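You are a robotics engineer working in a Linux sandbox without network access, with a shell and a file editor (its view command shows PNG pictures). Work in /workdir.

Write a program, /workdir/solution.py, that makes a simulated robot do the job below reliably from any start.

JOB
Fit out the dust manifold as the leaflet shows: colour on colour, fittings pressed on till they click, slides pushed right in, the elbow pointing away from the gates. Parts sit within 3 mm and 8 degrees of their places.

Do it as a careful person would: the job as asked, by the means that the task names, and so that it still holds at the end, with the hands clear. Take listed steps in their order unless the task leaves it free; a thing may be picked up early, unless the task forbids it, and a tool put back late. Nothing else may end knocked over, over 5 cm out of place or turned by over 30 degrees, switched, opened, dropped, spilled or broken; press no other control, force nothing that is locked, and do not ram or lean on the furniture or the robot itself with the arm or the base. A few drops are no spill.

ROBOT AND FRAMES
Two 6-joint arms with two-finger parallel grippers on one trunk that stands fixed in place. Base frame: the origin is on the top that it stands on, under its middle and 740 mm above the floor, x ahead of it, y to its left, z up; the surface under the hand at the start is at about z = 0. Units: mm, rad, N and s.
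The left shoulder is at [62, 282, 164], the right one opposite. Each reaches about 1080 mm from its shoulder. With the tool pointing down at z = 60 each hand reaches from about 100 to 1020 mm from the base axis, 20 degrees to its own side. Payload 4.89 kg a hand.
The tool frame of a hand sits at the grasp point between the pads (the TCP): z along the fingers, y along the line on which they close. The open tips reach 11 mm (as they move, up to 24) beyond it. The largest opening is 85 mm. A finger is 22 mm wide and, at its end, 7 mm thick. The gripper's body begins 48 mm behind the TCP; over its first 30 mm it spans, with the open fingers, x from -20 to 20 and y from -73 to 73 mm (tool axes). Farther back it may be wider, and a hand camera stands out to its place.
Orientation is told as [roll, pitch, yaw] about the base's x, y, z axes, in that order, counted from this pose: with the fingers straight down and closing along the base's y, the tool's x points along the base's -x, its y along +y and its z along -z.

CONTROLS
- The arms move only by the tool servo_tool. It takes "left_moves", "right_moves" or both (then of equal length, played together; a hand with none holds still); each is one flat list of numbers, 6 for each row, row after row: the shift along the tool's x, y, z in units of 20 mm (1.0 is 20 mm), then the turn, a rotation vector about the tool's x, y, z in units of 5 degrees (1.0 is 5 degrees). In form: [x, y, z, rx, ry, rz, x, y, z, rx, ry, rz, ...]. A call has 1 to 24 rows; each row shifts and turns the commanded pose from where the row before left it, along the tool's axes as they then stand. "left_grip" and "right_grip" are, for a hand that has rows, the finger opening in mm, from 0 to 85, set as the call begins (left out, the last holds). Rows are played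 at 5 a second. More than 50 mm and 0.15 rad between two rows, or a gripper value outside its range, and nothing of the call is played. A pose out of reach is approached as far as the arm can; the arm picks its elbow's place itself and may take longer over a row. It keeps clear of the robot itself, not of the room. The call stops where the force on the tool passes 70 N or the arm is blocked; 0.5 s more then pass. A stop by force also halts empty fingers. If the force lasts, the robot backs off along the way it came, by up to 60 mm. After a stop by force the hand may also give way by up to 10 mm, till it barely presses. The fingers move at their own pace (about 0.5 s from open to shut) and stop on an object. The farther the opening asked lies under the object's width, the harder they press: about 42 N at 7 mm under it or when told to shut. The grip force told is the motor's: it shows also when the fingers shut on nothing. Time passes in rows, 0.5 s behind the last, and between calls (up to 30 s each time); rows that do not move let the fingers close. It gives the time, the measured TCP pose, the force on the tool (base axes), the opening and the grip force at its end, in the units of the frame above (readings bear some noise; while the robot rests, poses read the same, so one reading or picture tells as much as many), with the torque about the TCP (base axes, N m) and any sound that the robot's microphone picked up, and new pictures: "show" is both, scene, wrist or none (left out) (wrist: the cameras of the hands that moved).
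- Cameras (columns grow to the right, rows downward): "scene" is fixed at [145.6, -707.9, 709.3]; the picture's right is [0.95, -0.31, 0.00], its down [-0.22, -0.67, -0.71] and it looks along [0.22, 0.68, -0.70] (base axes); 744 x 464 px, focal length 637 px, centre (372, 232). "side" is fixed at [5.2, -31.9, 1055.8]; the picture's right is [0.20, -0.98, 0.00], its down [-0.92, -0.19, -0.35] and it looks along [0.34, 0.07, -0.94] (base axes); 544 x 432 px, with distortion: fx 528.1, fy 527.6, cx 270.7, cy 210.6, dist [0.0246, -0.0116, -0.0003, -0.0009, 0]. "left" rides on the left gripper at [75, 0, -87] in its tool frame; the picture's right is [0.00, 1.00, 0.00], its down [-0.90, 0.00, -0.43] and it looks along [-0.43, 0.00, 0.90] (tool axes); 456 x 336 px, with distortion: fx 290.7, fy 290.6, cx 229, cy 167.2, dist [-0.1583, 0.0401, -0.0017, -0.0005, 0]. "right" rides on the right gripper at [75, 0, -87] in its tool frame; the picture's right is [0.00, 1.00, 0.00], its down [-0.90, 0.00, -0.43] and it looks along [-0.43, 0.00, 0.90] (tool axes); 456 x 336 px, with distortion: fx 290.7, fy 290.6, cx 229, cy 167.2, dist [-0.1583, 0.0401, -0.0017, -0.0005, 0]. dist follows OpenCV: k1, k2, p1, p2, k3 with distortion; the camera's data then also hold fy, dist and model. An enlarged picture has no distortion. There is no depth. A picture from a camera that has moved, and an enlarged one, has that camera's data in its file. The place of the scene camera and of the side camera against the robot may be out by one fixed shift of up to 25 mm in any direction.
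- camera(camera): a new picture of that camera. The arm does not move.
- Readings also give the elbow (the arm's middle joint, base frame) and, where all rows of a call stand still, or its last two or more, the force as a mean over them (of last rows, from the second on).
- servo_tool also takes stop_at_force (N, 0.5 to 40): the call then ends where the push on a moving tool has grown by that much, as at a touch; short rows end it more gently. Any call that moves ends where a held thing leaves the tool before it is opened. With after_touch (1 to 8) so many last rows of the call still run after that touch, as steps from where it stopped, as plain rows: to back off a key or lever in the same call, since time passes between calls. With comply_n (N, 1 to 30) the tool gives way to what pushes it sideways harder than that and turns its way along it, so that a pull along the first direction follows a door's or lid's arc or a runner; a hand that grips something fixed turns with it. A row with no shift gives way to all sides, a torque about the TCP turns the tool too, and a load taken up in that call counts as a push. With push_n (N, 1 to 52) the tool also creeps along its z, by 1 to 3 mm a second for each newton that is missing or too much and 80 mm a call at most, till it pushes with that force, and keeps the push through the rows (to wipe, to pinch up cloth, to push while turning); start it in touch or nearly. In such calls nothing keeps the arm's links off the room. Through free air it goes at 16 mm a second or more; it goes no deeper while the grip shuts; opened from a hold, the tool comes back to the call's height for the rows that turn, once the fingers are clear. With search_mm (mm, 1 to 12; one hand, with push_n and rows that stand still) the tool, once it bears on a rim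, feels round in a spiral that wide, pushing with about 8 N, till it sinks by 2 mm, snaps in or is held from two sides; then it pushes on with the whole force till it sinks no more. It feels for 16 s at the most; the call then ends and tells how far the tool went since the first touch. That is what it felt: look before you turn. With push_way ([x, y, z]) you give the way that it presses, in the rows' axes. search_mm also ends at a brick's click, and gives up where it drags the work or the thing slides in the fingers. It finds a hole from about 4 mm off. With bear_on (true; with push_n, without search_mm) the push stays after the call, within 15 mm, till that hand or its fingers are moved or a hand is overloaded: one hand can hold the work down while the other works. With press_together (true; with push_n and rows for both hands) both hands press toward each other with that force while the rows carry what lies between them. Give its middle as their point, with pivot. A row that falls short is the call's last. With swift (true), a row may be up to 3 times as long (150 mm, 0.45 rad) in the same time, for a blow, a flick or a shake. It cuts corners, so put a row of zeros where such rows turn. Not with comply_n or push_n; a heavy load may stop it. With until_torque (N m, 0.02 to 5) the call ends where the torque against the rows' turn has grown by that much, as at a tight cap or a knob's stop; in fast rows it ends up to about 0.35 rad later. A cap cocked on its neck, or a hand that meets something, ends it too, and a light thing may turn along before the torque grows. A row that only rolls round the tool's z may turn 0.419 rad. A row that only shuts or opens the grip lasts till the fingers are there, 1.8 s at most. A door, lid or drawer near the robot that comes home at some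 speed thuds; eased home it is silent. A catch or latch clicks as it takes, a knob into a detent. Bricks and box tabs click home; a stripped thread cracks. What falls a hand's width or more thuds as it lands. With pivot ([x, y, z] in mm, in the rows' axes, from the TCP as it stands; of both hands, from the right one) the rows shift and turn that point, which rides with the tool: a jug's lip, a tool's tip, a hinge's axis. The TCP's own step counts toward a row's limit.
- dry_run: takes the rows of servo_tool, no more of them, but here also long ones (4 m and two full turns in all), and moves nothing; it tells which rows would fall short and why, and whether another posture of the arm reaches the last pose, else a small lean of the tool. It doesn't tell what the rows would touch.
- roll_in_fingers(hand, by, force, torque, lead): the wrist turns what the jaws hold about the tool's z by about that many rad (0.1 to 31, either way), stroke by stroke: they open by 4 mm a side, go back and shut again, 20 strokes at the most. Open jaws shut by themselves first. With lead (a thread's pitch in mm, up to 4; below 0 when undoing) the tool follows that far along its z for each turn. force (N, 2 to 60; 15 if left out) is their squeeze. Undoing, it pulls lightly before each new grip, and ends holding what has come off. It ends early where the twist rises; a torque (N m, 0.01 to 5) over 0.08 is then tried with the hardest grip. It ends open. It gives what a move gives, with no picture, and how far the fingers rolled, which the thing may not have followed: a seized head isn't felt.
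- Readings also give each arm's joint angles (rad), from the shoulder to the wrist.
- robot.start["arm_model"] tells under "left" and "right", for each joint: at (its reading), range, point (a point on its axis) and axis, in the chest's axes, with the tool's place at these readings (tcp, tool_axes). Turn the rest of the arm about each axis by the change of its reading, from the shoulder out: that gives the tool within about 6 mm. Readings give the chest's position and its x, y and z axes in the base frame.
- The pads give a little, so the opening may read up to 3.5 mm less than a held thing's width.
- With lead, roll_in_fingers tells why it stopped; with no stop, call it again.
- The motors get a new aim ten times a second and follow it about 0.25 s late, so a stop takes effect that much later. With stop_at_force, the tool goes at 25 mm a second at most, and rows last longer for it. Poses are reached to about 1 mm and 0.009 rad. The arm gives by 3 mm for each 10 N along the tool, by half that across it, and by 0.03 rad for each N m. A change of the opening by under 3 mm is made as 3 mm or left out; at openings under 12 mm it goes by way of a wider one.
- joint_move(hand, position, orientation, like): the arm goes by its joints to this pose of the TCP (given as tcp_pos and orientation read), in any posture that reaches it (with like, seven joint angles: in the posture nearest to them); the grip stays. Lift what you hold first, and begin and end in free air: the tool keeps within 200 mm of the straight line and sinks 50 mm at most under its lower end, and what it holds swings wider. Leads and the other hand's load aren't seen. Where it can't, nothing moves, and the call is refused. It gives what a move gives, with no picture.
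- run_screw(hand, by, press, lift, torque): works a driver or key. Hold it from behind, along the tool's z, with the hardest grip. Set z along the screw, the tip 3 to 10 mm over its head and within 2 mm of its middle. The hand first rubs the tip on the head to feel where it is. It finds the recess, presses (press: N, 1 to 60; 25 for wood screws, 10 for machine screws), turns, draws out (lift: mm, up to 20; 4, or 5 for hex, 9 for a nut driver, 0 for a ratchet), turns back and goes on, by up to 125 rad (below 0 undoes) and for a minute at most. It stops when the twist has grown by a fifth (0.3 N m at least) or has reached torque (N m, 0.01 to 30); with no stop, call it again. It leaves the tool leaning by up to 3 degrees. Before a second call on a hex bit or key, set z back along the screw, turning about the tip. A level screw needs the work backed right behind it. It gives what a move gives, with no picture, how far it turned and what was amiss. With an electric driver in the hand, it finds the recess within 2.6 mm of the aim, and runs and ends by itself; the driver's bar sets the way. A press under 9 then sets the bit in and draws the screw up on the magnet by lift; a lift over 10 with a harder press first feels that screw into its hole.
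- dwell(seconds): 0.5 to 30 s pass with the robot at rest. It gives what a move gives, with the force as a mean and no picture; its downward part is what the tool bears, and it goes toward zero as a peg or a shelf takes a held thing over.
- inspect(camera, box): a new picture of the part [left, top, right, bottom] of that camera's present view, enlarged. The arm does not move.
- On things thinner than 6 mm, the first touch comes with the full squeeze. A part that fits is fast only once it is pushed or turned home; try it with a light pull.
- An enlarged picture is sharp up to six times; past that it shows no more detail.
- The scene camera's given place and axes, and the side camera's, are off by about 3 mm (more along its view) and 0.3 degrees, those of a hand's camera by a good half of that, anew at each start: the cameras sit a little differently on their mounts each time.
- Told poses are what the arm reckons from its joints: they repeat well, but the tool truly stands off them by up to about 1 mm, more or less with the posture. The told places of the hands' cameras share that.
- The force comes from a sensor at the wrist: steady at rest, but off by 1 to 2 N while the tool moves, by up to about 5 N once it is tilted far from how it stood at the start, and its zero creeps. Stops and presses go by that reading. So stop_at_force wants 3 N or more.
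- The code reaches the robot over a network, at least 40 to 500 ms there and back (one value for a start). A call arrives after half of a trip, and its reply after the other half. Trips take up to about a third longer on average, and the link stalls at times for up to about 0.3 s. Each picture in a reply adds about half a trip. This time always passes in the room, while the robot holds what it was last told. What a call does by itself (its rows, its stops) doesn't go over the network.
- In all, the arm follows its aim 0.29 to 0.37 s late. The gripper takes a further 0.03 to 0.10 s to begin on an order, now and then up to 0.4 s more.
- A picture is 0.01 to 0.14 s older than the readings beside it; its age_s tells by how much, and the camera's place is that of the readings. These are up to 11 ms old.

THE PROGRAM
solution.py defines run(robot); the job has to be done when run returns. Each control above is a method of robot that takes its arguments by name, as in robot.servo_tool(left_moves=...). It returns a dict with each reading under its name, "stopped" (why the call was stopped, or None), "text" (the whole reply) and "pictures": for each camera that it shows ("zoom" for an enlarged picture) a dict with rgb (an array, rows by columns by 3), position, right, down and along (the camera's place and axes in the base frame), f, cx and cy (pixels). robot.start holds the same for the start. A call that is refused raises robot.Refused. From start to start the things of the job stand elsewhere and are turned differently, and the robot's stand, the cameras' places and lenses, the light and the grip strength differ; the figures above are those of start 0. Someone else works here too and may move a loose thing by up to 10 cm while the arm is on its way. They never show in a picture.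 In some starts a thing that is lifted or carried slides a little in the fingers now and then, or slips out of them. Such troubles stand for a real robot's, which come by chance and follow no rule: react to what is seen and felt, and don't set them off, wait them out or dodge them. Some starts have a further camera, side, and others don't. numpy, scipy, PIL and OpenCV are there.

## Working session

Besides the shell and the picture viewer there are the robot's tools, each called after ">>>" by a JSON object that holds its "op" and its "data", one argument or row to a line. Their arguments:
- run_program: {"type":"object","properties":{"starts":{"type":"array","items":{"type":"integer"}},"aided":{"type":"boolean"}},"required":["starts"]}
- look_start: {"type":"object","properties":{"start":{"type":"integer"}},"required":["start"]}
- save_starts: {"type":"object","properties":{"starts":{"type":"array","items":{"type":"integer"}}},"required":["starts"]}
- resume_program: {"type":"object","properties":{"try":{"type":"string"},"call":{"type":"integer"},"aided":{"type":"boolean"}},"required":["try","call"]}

Start 0 reads:
t: 0.0
left_tcp_pos: [529.7, 294.3, 291.2]
left_orientation: [0.0, -0.002, 0.002]
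left_wrist_force: [0.0, 0.0, 0.0]
left_torque: [0.0, 0.0, 0.0]
left_finger_gap: 85.0
left_grip_force: 0.1
left_joint angles: [-0.017, -0.049, 0.0, 1.761, 1.714, 1.571, -0.016]
left_elbow: [39.0, 413.1, 589.1]
right_tcp_pos: [375.6, -99.4, 301.7]
right_orientation: [0.0, 0.0, 0.0]
right_wrist_force: [0.0, 0.0, 0.0]
right_torque: [0.0, 0.0, 0.0]
right_finger_gap: 85.0
right_grip_force: 0.0
right_joint angles: [0.49, -0.143, 0.0, 1.819, 1.676, 1.571, 0.49]
right_elbow: [2.9, -442.1, 584.8]
chest position: [0.0, -0.1, 164.3]
chest axes: [[1.0, 0.0, 0.0], [0.0, 1.0, 0.0], [0.0, 0.0, 1.0]]
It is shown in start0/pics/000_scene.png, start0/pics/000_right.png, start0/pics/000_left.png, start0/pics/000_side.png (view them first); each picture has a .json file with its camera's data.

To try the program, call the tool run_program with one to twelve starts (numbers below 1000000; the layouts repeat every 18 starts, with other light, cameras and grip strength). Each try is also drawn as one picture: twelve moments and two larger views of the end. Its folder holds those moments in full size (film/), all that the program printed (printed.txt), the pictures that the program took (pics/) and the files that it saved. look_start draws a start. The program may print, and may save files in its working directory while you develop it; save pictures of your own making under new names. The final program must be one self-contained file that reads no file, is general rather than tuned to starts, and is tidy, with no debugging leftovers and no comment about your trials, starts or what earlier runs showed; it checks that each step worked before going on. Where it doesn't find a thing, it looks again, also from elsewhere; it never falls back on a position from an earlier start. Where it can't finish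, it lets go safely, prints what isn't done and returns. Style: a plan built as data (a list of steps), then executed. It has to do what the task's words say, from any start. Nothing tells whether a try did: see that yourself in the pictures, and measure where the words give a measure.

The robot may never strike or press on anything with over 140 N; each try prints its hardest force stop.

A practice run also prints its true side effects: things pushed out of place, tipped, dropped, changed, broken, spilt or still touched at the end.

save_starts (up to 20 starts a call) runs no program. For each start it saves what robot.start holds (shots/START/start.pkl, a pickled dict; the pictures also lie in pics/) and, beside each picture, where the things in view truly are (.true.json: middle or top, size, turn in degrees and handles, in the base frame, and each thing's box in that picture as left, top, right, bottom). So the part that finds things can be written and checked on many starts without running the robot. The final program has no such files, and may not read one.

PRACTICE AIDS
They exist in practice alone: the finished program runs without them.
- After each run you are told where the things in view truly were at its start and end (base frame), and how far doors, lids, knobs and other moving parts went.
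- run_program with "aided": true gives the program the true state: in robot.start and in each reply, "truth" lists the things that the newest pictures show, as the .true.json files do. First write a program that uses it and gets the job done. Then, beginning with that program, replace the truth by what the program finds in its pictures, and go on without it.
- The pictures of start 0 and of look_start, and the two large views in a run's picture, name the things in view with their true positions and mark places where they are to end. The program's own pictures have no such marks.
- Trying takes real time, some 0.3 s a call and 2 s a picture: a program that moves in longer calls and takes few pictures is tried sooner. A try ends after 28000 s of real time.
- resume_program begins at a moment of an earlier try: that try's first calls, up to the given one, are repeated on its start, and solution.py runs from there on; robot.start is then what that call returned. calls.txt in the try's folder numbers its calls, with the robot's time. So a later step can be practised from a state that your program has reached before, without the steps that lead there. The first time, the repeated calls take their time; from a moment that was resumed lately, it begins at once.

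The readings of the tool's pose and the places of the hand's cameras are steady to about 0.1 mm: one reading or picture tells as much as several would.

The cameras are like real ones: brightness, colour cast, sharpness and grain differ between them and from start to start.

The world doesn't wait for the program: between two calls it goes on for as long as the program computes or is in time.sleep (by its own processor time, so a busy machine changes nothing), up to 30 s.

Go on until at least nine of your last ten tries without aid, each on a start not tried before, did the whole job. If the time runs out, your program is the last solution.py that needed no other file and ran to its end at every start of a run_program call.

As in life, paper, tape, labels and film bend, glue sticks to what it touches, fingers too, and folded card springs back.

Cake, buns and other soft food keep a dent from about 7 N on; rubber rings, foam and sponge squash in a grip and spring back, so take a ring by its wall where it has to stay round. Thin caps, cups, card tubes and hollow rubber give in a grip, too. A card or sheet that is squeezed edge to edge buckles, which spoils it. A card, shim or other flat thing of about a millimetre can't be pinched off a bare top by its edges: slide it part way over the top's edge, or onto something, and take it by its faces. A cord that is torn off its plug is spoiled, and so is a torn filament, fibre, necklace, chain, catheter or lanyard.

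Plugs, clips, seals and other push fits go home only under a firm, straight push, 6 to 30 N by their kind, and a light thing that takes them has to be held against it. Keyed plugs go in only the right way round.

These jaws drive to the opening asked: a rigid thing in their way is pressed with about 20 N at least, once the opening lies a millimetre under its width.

```bash
cd /workdir; ls -laR . | head -60; cat start0/pics/*.json; nproc; free -g; python3 -V
```

```text
.:
total 16
drwxr-xr-x  4 agent agent 4096 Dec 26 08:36 .
drwxr-xr-x 22 root  root  4096 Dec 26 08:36 ..
drwxr-xr-x  2 agent agent 4096 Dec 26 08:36 pics
drwxr-xr-x  3 agent agent 4096 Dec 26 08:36 start0

./pics:
total 8
drwxr-xr-x 2 agent agent 4096 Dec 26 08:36 .
drwxr-xr-x 4 agent agent 4096 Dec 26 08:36 ..

./start0:
total 12
drwxr-xr-x 3 agent agent 4096 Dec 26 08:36 .
drwxr-xr-x 4 agent agent 4096 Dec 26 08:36 ..
drwxr-xr-x 2 agent agent 4096 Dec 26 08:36 pics

./start0/pics:
total 1220
drwxr-xr-x 2 agent agent   4096 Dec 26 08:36 .
drwxr-xr-x 3 agent agent   4096 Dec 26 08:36 ..
-rw-r--r-- 1 agent agent    269 Jan  1  1970 000_left.json
-rw-r--r-- 1 agent agent 195752 Jan  1  1970 000_left.png
-rw-r--r-- 1 agent agent    272 Jan  1  1970 000_right.json
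-rw-r--r-- 1 agent agent 242009 Jan  1  1970 000_right.png
-rw-r--r-- 1 agent agent    195 Jan  1  1970 000_scene.json
-rw-r--r-- 1 agent agent 445967 Jan  1  1970 000_scene.png
-rw-r--r-- 1 agent agent    272 Jan  1  1970 000_side.json
-rw-r--r-- 1 agent agent 333739 Jan  1  1970 000_side.png
{"position": [454.5, 294.7, 378.5], "right": [-0.0021, 1.0, 0.0], "down": [0.9013, 0.0019, 0.4332], "along": [0.4332, 0.0009, -0.9013], "f": 290.7, "cx": 229.0, "cy": 167.2, "fy": 290.6, "dist": [-0.1583, 0.0401, -0.0017, -0.0005, 0], "model": "radial", "age_s": 0.025}{"position": [300.9, -99.2, 388.5], "right": [-0.0003, 1.0, 0.0002], "down": [0.9019, 0.0001, 0.4318], "along": [0.4318, 0.0003, -0.9019], "f": 290.7, "cx": 229.0, "cy": 167.2, "fy": 290.6, "dist": [-0.1583, 0.0401, -0.0017, -0.0005, 0], "model": "radial", "age_s": 0.054}{"position": [145.6, -707.9, 709.3], "right": [0.9505, -0.3109, 0.0], "down": [-0.2187, -0.6685, -0.7108], "along": [0.221, 0.6756, -0.7034], "f": 637.4, "cx": 372.0, "cy": 232.0, "age_s": 0.065}{"position": [5.2, -31.9, 1055.8], "right": [0.2001, -0.9798, 0.0], "down": [-0.9179, -0.1875, -0.3498], "along": [0.3427, 0.07, -0.9368], "f": 528.1, "cx": 270.7, "cy": 210.6, "fy": 527.6, "dist": [0.0246, -0.0116, -0.0003, -0.0009, 0], "model": "radial", "age_s": 0.101}2
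               total        used        free      shared  buff/cache   available
Mem:               3           0           3           0           0           3
Swap:              0           0           0
Python 3.13.15
```

View /workdir/start0/pics/000_scene.png

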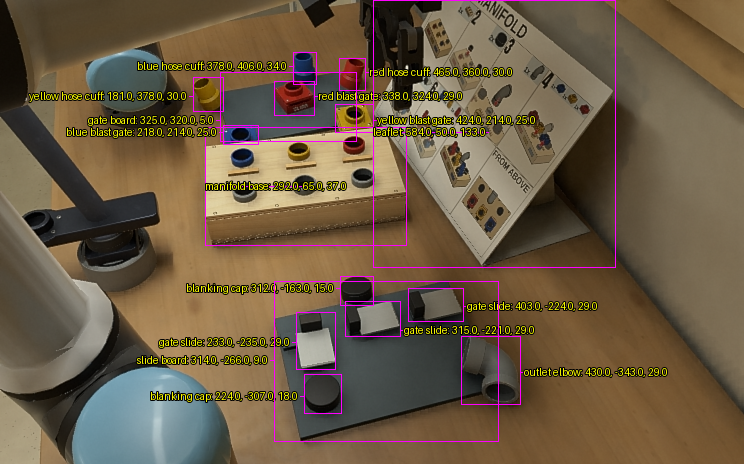

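View /workdir/start0/pics/000_right.png

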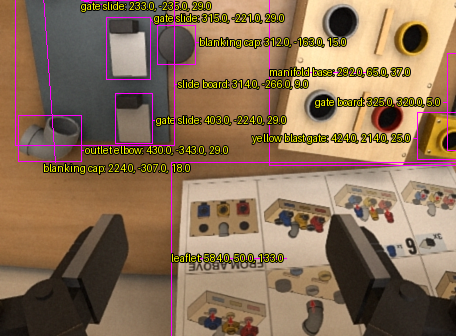

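View /workdir/start0/pics/000_left.png

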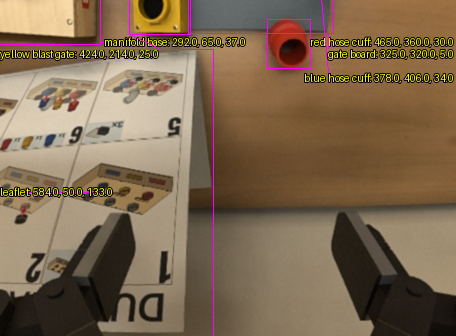

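View /workdir/start0/pics/000_side.png

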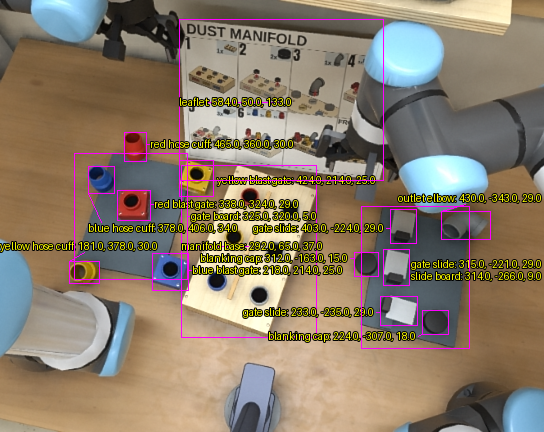

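>>> {"op": "save_starts", "data": {
  "starts": [0,1,2,3,4,5,6,7,8,9,10,11,12,13,14,15,16,17]
}}

```text
shots/0: start.pkl, pics/000_scene.true.json, pics/000_right.true.json, pics/000_left.true.json, pics/000_side.true.json
shots/1: start.pkl, pics/000_scene.true.json, pics/000_right.true.json, pics/000_left.true.json, pics/000_side.true.json
shots/2: start.pkl, pics/000_scene.true.json, pics/000_right.true.json, pics/000_left.true.json, pics/000_side.true.json
shots/3: start.pkl, pics/000_scene.true.json, pics/000_right.true.json, pics/000_left.true.json, pics/000_side.true.json
shots/4: start.pkl, pics/000_scene.true.json, pics/000_right.true.json, pics/000_left.true.json, pics/000_side.true.json
shots/5: start.pkl, pics/000_scene.true.json, pics/000_right.true.json, pics/000_left.true.json, pics/000_side.true.json
shots/6: start.pkl, pics/000_scene.true.json, pics/000_right.true.json, pics/000_left.true.json, pics/000_side.true.json
shots/7: start.pkl, pics/000_scene.true.json, pics/000_right.true.json, pics/000_left.true.json, pics/000_side.true.json
shots/8: start.pkl, pics/000_scene.true.json, pics/000_right.true.json, pics/000_left.true.json, pics/000_side.true.json
shots/9: start.pkl, pics/000_scene.true.json, pics/000_right.true.json, pics/000_left.true.json, pics/000_side.true.json
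shots/10: start.pkl, pics/000_scene.true.json, pics/000_right.true.json, pics/000_left.true.json, pics/000_side.true.json
shots/11: start.pkl, pics/000_scene.true.json, pics/000_right.true.json, pics/000_left.true.json, pics/000_side.true.json
shots/12: start.pkl, pics/000_scene.true.json, pics/000_right.true.json, pics/000_left.true.json, pics/000_side.true.json
shots/13: start.pkl, pics/000_scene.true.json, pics/000_right.true.json, pics/000_left.true.json, pics/000_side.true.json
shots/14: start.pkl, pics/000_scene.true.json, pics/000_right.true.json, pics/000_left.true.json, pics/000_side.true.json
shots/15: start.pkl, pics/000_scene.true.json, pics/000_right.true.json, pics/000_left.true.json, pics/000_side.true.json
shots/16: start.pkl, pics/000_scene.true.json, pics/000_right.true.json, pics/000_left.true.json, pics/000_side.true.json
shots/17: start.pkl, pics/000_scene.true.json, pics/000_right.true.json, pics/000_left.true.json, pics/000_side.true.json
```

```bash
cd /workdir; ls shots/0/pics; cat shots/0/pics/000_side.true.json; echo; python3 -c "
import pickle
d=pickle.load(open('shots/0/start.pkl','rb'))
for k,v in d.items():
    if k=='pictures':
        for c,p in v.items(): print(c,{a:(b if a!='rgb' else b.shape) for a,b in p.items()})
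    else: print(k,v)
"; pip list 2>/dev/null
```

```text
000_left.json
000_left.png
000_left.true.json
000_right.json
000_right.png
000_right.true.json
000_scene.json
000_scene.png
000_scene.true.json
000_side.json
000_side.png
000_side.true.json
{"time_s": 0.0, "things": [{"name": "manifold base", "centre": [292.0, 65.0, 37.0], "size": [300.0, 170.0, 74.0], "yaw": 172.0, "tilt": 0, "foot_top_z": [0.0, 74.0], "box": [181, 165, 316, 337]}, {"name": "gate slide", "centre": [233.0, -235.0, 29.0], "size": [43.0, 67.0, 24.0], "yaw": 174.0, "tilt": 0, "foot_top_z": [17.0, 41.0], "box": [380, 296, 417, 325]}, {"name": "gate slide", "centre": [315.0, -221.0, 29.0], "size": [43.0, 67.0, 24.0], "yaw": -92.0, "tilt": 0, "foot_top_z": [17.0, 41.0], "box": [383, 249, 409, 285]}, {"name": "gate slide", "centre": [403.0, -224.0, 29.0], "size": [43.0, 67.0, 24.0], "yaw": -92.0, "tilt": 0, "foot_top_z": [17.0, 41.0], "box": [390, 209, 416, 243]}, {"name": "red blast gate", "centre": [338.0, 324.0, 29.0], "size": [56.0, 56.0, 39.0], "yaw": 11.0, "tilt": 0, "foot_top_z": [9.0, 48.0], "box": [117, 190, 150, 220]}, {"name": "red hose cuff", "centre": [465.0, 360.0, 30.0], "size": [44.0, 44.0, 50.0], "yaw": -4.0, "tilt": 17, "foot_top_z": [0.0, 61.0], "box": [124, 132, 146, 161]}, {"name": "yellow blast gate", "centre": [424.0, 214.0, 25.0], "size": [56.0, 56.0, 39.0], "yaw": -93.0, "tilt": 13, "foot_top_z": [0.0, 51.0], "box": [179, 160, 213, 196]}, {"name": "yellow hose cuff", "centre": [181.0, 378.0, 30.0], "size": [44.0, 44.0, 50.0], "yaw": -60.0, "tilt": 15, "foot_top_z": [-2.0, 61.0], "box": [69, 261, 99, 283]}, {"name": "blue blast gate", "centre": [218.0, 214.0, 25.0], "size": [56.0, 56.0, 39.0], "yaw": -3.0, "tilt": 12, "foot_top_z": [0.0, 51.0], "box": [152, 253, 188, 290]}, {"name":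 "blue hose cuff", "centre": [378.0, 406.0, 34.0], "size": [44.0, 44.0, 50.0], "yaw": -36.0, "tilt": 0, "foot_top_z": [9.0, 59.0], "box": [88, 166, 114, 193]}, {"name": "outlet elbow", "centre": [430.0, -343.0, 29.0], "size": [44.0, 64.0, 68.0], "yaw": -9.0, "tilt": 98, "foot_top_z": [1.0, 58.0], "box": [441, 211, 490, 239]}, {"name": "blanking cap", "centre": [224.0, -307.0, 18.0], "size": [44.0, 44.0, 18.0], "yaw": -92.0, "tilt": 0, "foot_top_z": [9.0, 27.0], "box": [422, 310, 448, 334]}, {"name": "blanking cap", "centre": [312.0, -163.0, 15.0], "size": [44.0, 44.0, 18.0], "yaw": -94.0, "tilt": 16, "foot_top_z": [0.0, 30.0], "box": [354, 252, 378, 276]}, {"name": "leaflet", "centre": [584.0, 50.0, 133.0], "size": [420.0, 193.0, 265.0], "yaw": -86.0, "tilt": 0, "foot_top_z": [0.0, 265.0], "box": [179, 19, 383, 180]}, {"name": "slide board", "centre": [314.0, -266.0, 9.0], "size": [180.0, 250.0, 17.0], "yaw": -92.0, "tilt": 0, "foot_top_z": [0.0, 17.0], "box": [361, 206, 469, 348]}, {"name": "gate board", "centre": [325.0, 320.0, 5.0], "size": [180.0, 250.0, 9.0], "yaw": -90.0, "tilt": 0, "foot_top_z": [0.0, 9.0], "box": [74, 153, 187, 279]}]}
stopped None
text t: 0.0
left_tcp_pos: [529.7, 294.3, 291.2]
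left_orientation: [0.0, -0.002, 0.002]
left_wrist_force: [0.0, 0.0, 0.0]
left_torque: [0.0, 0.0, 0.0]
left_finger_gap: 85.0
left_grip_force: 0.1
left_joint angles: [-0.017, -0.049, 0.0, 1.761, 1.714, 1.571, -0.016]
left_elbow: [39.0, 413.1, 589.1]
right_tcp_pos: [375.6, -99.4, 301.7]
right_orientation: [0.0, 0.0, 0.0]
right_wrist_force: [0.0, 0.0, 0.0]
right_torque: [0.0, 0.0, 0.0]
right_finger_gap: 85.0
right_grip_force: 0.0
right_joint angles: [0.49, -0.143, 0.0, 1.819, 1.676, 1.571, 0.49]
right_elbow: [2.9, -442.1, 584.8]
chest position: [0.0, -0.1, 164.3]
chest axes: [[1.0, 0.0, 0.0], [0.0, 1.0, 0.0], [0.0, 0.0, 1.0]]
t 0.0
left_tcp_pos [529.7, 294.3, 291.2]
left_orientation [0.0, -0.002, 0.002]
left_wrist_force [0.0, 0.0, 0.0]
left_torque [0.0, 0.0, 0.0]
left_finger_gap 85.0
left_grip_force 0.1
left_joint angles [-0.017, -0.049, 0.0, 1.761, 1.714, 1.571, -0.016]
left_elbow [39.0, 413.1, 589.1]
right_tcp_pos [375.6, -99.4, 301.7]
right_orientation [0.0, 0.0, 0.0]
right_wrist_force [0.0, 0.0, 0.0]
right_torque [0.0, 0.0, 0.0]
right_finger_gap 85.0
right_grip_force 0.0
right_joint angles [0.49, -0.143, 0.0, 1.819, 1.676, 1.571, 0.49]
right_elbow [2.9, -442.1, 584.8]
chest position [0.0, -0.1, 164.3]
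chest axes [[1.0, 0.0, 0.0], [0.0, 1.0, 0.0], [0.0, 0.0, 1.0]]
scene {'position': array([ 145.6, -707.9,  709.3]), 'right': array([ 0.9505, -0.3109,  0.    ]), 'down': array([-0.2187, -0.6685, -0.7108]), 'along': array([ 0.221 ,  0.6756, -0.7034]), 'f': 637.4, 'cx': 372.0, 'cy': 232.0, 'age_s': 0.065, 'rgb': (464, 744, 3)}
right {'position': array([300.9, -99.2, 388.5]), 'right': array([-3.e-04,  1.e+00,  2.e-04]), 'down': array([9.019e-01, 1.000e-04, 4.318e-01]), 'along': array([ 4.318e-01,  3.000e-04, -9.019e-01]), 'f': 290.7, 'cx': 229.0, 'cy': 167.2, 'fy': 290.6, 'dist': array([-0.1583,  0.0401, -0.0017, -0.0005,  0.    ]), 'model': 'radial', 'age_s': 0.054, 'rgb': (336, 456, 3)}
left {'position': array([454.5, 294.7, 378.5]), 'right': array([-0.0021,  1.    ,  0.    ]), 'down': array([0.9013, 0.0019, 0.4332]), 'along': array([ 4.332e-01,  9.000e-04, -9.013e-01]), 'f': 290.7, 'cx': 229.0, 'cy': 167.2, 'fy': 290.6, 'dist': array([-0.1583,  0.0401, -0.0017, -0.0005,  0.    ]), 'model': 'radial', 'age_s': 0.025, 'rgb': (336, 456, 3)}
side {'position': array([   5.2,  -31.9, 1055.8]), 'right': array([ 0.2001, -0.9798,  0.    ]), 'down': array([-0.9179, -0.1875, -0.3498]), 'along': array([ 0.3427,  0.07  , -0.9368]), 'f': 528.1, 'cx': 270.7, 'cy': 210.6, 'fy': 527.6, 'dist': array([ 0.0246, -0.0116, -0.0003, -0.0009,  0.    ]), 'model': 'radial', 'age_s': 0.101, 'rgb': (432, 544, 3)}
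arm_model {'left': {'at': [-0.0178, -0.04904, 0.0, 1.76174, 1.71426, 1.57132, -0.01623], 'range': [[-2.96706, 2.96706], [-1.65806, 1.95477], [0.0, 0.0], [0.03491, 2.86234], [-1.15192, 4.76475], [-2.96706, 2.96706], [-3.05433, 3.05433]], 'point': [[60.0, 420.0, 0.0], [62.5, 282.0, 0.0], [62.5, 282.0, 0.0], [39.3, 412.6, 424.5], [427.3, 419.5, 369.1], [429.5, 292.5, 369.1], [529.7, 294.4, 269.3]], 'axis': [[0.0, 0.0, -1.0], [-0.0178, 0.9998, 0.0], [0.0, 0.0, 0.0], [-0.0178, 0.9998, 0.0], [0.0178, -0.9998, 0.0], [0.9998, 0.0178, 0.0018], [-0.0017, -0.0006, 1.0]], 'slides': [False, False, False, False, False, False, False], 'tcp': [529.9, 294.5, 127.3], 'tool_axes': [[-1.0, -0.0016, -0.0017], [-0.0016, 1.0, 0.0006], [0.0017, 0.0006, -1.0]]}, 'right': {'at': [0.49044, -0.14259, 0.0, 1.81828, 1.67587, 1.57045, 0.49079], 'range': [[-2.96706, 2.96706], [-1.65806, 1.95477], [0.0, 0.0], [0.03491, 2.86234], [-1.15192, 4.76475], [-2.96706, 2.96706], [-3.05433, 3.05433]], 'point': [[60.0, -420.0, 0.0], [-5.0, -298.3, 0.0], [-5.0, -298.3, 0.0], [3.4, -442.3, 420.7], [347.3, -258.6, 379.7], [287.5, -146.6, 379.7], [375.7, -99.5, 279.8]], 'axis': [[0.0, 0.0, 1.0], [-0.471, 0.8821, 0.0], [0.0, 0.0, 0.0], [-0.471, 0.8821, 0.0], [0.471, -0.8821, 0.0], [-0.8821, -0.471, -0.0003], [0.0001, 0.0005, -1.0]], 'slides': [False, False, False, False, False, False, False], 'tcp': [375.7, -99.4, 137.7], 'tool_axes': [[-1.0, 0.0003, -0.0001], [0.0003, 1.0, 0.0005], [0.0001, 0.0005, -1.0]]}}
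```

```bash
cd /workdir; mkdir -p tmp; cat > tmp/mont.py <<'E'
import sys, cv2, numpy as np
def mont(files, out, cols, scale=1.0, labels=None):
    ims=[cv2.imread(f) if isinstance(f,str) else f for f in files]
    ims=[i if i is not None else np.zeros((10,10,3),np.uint8) for i in ims]
    ims=[cv2.resize(i,None,fx=scale,fy=scale,interpolation=cv2.INTER_AREA if scale<1 else cv2.INTER_CUBIC) for i in ims]
    h=max(i.shape[0] for i in ims); w=max(i.shape[1] for i in ims)
    rows=(len(ims)+cols-1)//cols
    M=np.zeros((rows*h,cols*w,3),np.uint8)
    for k,i in enumerate(ims):
        r,c=divmod(k,cols); M[r*h:r*h+i.shape[0],c*w:c*w+i.shape[1]]=i
        if labels: cv2.putText(M,str(labels[k]),(c*w+4,r*h+18),0,0.6,(0,255,0),2)
    cv2.imwrite(out,M)
if __name__=='__main__':
    out,cols,scale=sys.argv[1],int(sys.argv[2]),float(sys.argv[3])
    fs=sys.argv[4:]
    mont(fs,out,cols,scale,[f.split('/')[-1][:-4] for f in fs])
E
python3 - <<'E'
import sys; sys.path.insert(0,'tmp')
from mont import mont
mont([f'shots/{i}/pics/000_scene.png' for i in range(9)],'tmp/a.png',3,0.85,list(range(9)))
mont([f'shots/{i}/pics/000_scene.png' for i in range(9,18)],'tmp/b.png',3,0.85,list(range(9,18)))
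mont([f'shots/{i}/pics/000_side.png' for i in range(12)],'tmp/c.png',4,0.9,list(range(12)))
import json
for i in range(18):
    T={}
    for c in ['scene','side','left','right']:
        for t in json.load(open(f'shots/{i}/pics/000_{c}.true.json'))['things']:
            T[(t['name'],tuple(t['centre']))]=t
    print('---',i)
    for k,t in sorted(T.items()):
        print('  ',t['name'],t['centre'],t['size'],t['yaw'],t['tilt'],t['foot_top_z'], {a:b for a,b in t.items() if a not in ('name','centre','size','yaw','tilt','foot_top_z','box')} or '')
    if i>=3: break
E
```

```text
--- 0
   blanking cap [224.0, -307.0, 18.0] [44.0, 44.0, 18.0] -92.0 0 [9.0, 27.0] 
   blanking cap [312.0, -163.0, 15.0] [44.0, 44.0, 18.0] -94.0 16 [0.0, 30.0] 
   blue blast gate [218.0, 214.0, 25.0] [56.0, 56.0, 39.0] -3.0 12 [0.0, 51.0] 
   blue hose cuff [378.0, 406.0, 34.0] [44.0, 44.0, 50.0] -36.0 0 [9.0, 59.0] 
   gate board [325.0, 320.0, 5.0] [180.0, 250.0, 9.0] -90.0 0 [0.0, 9.0] 
   gate slide [233.0, -235.0, 29.0] [43.0, 67.0, 24.0] 174.0 0 [17.0, 41.0] 
   gate slide [315.0, -221.0, 29.0] [43.0, 67.0, 24.0] -92.0 0 [17.0, 41.0] 
   gate slide [403.0, -224.0, 29.0] [43.0, 67.0, 24.0] -92.0 0 [17.0, 41.0] 
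   leaflet [584.0, 50.0, 133.0] [420.0, 193.0, 265.0] -86.0 0 [0.0, 265.0] 
   manifold base [292.0, 65.0, 37.0] [300.0, 170.0, 74.0] 172.0 0 [0.0, 74.0] 
   outlet elbow [430.0, -343.0, 29.0] [44.0, 64.0, 68.0] -9.0 98 [1.0, 58.0] 
   red blast gate [338.0, 324.0, 29.0] [56.0, 56.0, 39.0] 11.0 0 [9.0, 48.0] 
   red hose cuff [465.0, 360.0, 30.0] [44.0, 44.0, 50.0] -4.0 17 [0.0, 61.0] 
   slide board [314.0, -266.0, 9.0] [180.0, 250.0, 17.0] -92.0 0 [0.0, 17.0] 
   yellow blast gate [424.0, 214.0, 25.0] [56.0, 56.0, 39.0] -93.0 13 [0.0, 51.0] 
   yellow hose cuff [181.0, 378.0, 30.0] [44.0, 44.0, 50.0] -60.0 15 [-2.0, 61.0] 
--- 1
   blanking cap [200.0, -306.0, 18.0] [44.0, 44.0, 18.0] -108.0 0 [9.0, 27.0] 
   blanking cap [263.0, -339.0, 18.0] [44.0, 44.0, 18.0] -97.0 0 [9.0, 27.0] 
   blue blast gate [163.0, 212.0, 29.0] [56.0, 56.0, 39.0] 41.0 0 [9.0, 48.0] 
   blue hose cuff [279.0, 359.0, 34.0] [44.0, 44.0, 50.0] -13.0 0 [9.0, 59.0] 
   gate board [288.0, 270.0, 5.0] [180.0, 250.0, 9.0] -94.0 0 [0.0, 9.0] 
   gate slide [186.0, -238.0, 29.0] [43.0, 67.0, 24.0] -97.0 0 [17.0, 41.0] 
   gate slide [274.0, -249.0, 29.0] [43.0, 67.0, 24.0] -97.0 0 [17.0, 41.0] 
   gate slide [361.0, -260.0, 29.0] [43.0, 67.0, 24.0] -97.0 0 [17.0, 41.0] 
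   leaflet [542.0, -13.0, 133.0] [420.0, 193.0, 265.0] -90.0 0 [0.0, 265.0] 
   manifold base [261.0, -15.0, 37.0] [300.0, 170.0, 74.0] -86.0 0 [0.0, 74.0] 
   outlet elbow [358.0, -406.0, 27.0] [44.0, 64.0, 68.0] -62.0 95 [-4.0, 58.0] 
   red blast gate [285.0, 225.0, 29.0] [56.0, 56.0, 39.0] -94.0 0 [9.0, 48.0] 
   red hose cuff [371.0, 342.0, 34.0] [44.0, 44.0, 50.0] 79.0 0 [9.0, 59.0] 
   slide board [269.0, -294.0, 9.0] [180.0, 250.0, 17.0] -97.0 0 [0.0, 17.0] 
   yellow blast gate [394.0, 215.0, 29.0] [56.0, 56.0, 39.0] 102.0 0 [9.0, 48.0] 
   yellow hose cuff [107.0, 285.0, 25.0] [44.0, 44.0, 50.0] 20.0 0 [0.0, 50.0] 
--- 2
   blanking cap [187.0, -355.0, 18.0] [44.0, 44.0, 18.0] -90.0 0 [9.0, 27.0] 
   blanking cap [275.0, -355.0, 18.0] [44.0, 44.0, 18.0] -90.0 0 [9.0, 27.0] 
   blue blast gate [187.0, 225.0, 29.0] [56.0, 56.0, 39.0] -90.0 0 [9.0, 48.0] 
   blue hose cuff [235.0, 377.0, 30.0] [44.0, 44.0, 50.0] 173.0 16 [-1.0, 61.0] 
   gate board [275.0, 270.0, 5.0] [180.0, 250.0, 9.0] -90.0 0 [0.0, 9.0] 
   gate slide [187.0, -265.0, 29.0] [43.0, 67.0, 24.0] -90.0 0 [17.0, 41.0] 
   gate slide [278.0, -277.0, 30.0] [43.0, 67.0, 24.0] 2.0 15 [9.0, 50.0] 
   gate slide [400.0, -276.0, 22.0] [43.0, 67.0, 24.0] 101.0 17 [0.0, 44.0] 
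   leaflet [556.0, -47.0, 133.0] [420.0, 193.0, 265.0] -89.0 0 [0.0, 265.0] 
   manifold base [266.0, -31.0, 37.0] [300.0, 170.0, 74.0] 126.0 0 [0.0, 74.0] 
   outlet elbow [472.0, -373.0, 20.0] [44.0, 64.0, 68.0] -3.0 98 [-8.0, 49.0] 
   red blast gate [293.0, 239.0, 29.0] [56.0, 56.0, 39.0] -178.0 0 [9.0, 48.0] 
   red hose cuff [396.0, 287.0, 34.0] [44.0, 44.0, 50.0] 86.0 0 [9.0, 59.0] 
   slide board [275.0, -310.0, 9.0] [180.0, 250.0, 17.0] -90.0 0 [0.0, 17.0] 
   yellow blast gate [399.0, 190.0, 26.0] [56.0, 56.0, 39.0] 158.0 13 [0.0, 53.0] 
   yellow hose cuff [86.0, 234.0, 25.0] [44.0, 44.0, 50.0] -139.0 0 [0.0, 50.0] 
--- 3
   blanking cap [267.0, -374.0, 18.0] [44.0, 44.0, 18.0] 53.0 0 [9.0, 27.0] 
   blanking cap [336.0, -387.0, 18.0] [44.0, 44.0, 18.0] -88.0 0 [9.0, 27.0] 
   blue blast gate [213.0, 154.0, 29.0] [56.0, 56.0, 39.0] -93.0 0 [9.0, 48.0] 
   blue hose cuff [410.0, 251.0, 34.0] [44.0, 44.0, 50.0] 5.0 0 [9.0, 59.0] 
   gate board [325.0, 220.0, 5.0] [180.0, 250.0, 9.0] -90.0 0 [0.0, 9.0] 
   gate slide [244.0, -301.0, 29.0] [43.0, 67.0, 24.0] -88.0 0 [17.0, 41.0] 
   gate slide [331.0, -297.0, 29.0] [43.0, 67.0, 24.0] -88.0 0 [17.0, 41.0] 
   gate slide [419.0, -294.0, 29.0] [43.0, 67.0, 24.0] -88.0 0 [17.0, 41.0] 
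   leaflet [596.0, -67.0, 133.0] [420.0, 193.0, 265.0] -90.0 0 [0.0, 265.0] 
   manifold base [337.0, -68.0, 37.0] [300.0, 170.0, 74.0] -92.0 0 [0.0, 74.0] 
   outlet elbow [413.0, -358.0, 29.0] [44.0, 64.0, 68.0] -63.0 98 [1.0, 58.0] 
   red blast gate [315.0, 239.0, 29.0] [56.0, 56.0, 39.0] -65.0 0 [9.0, 48.0] 
   red hose cuff [419.0, 322.0, 31.0] [44.0, 44.0, 50.0] 81.0 21 [-1.0, 63.0] 
   slide board [334.0, -342.0, 9.0] [180.0, 250.0, 17.0] -88.0 0 [0.0, 17.0] 
   yellow blast gate [448.0, 167.0, 29.0] [56.0, 56.0, 39.0] 158.0 0 [9.0, 48.0] 
   yellow hose cuff [187.0, 281.0, 31.0] [44.0, 44.0, 50.0] 7.0 20 [-1.0, 62.0] 
```

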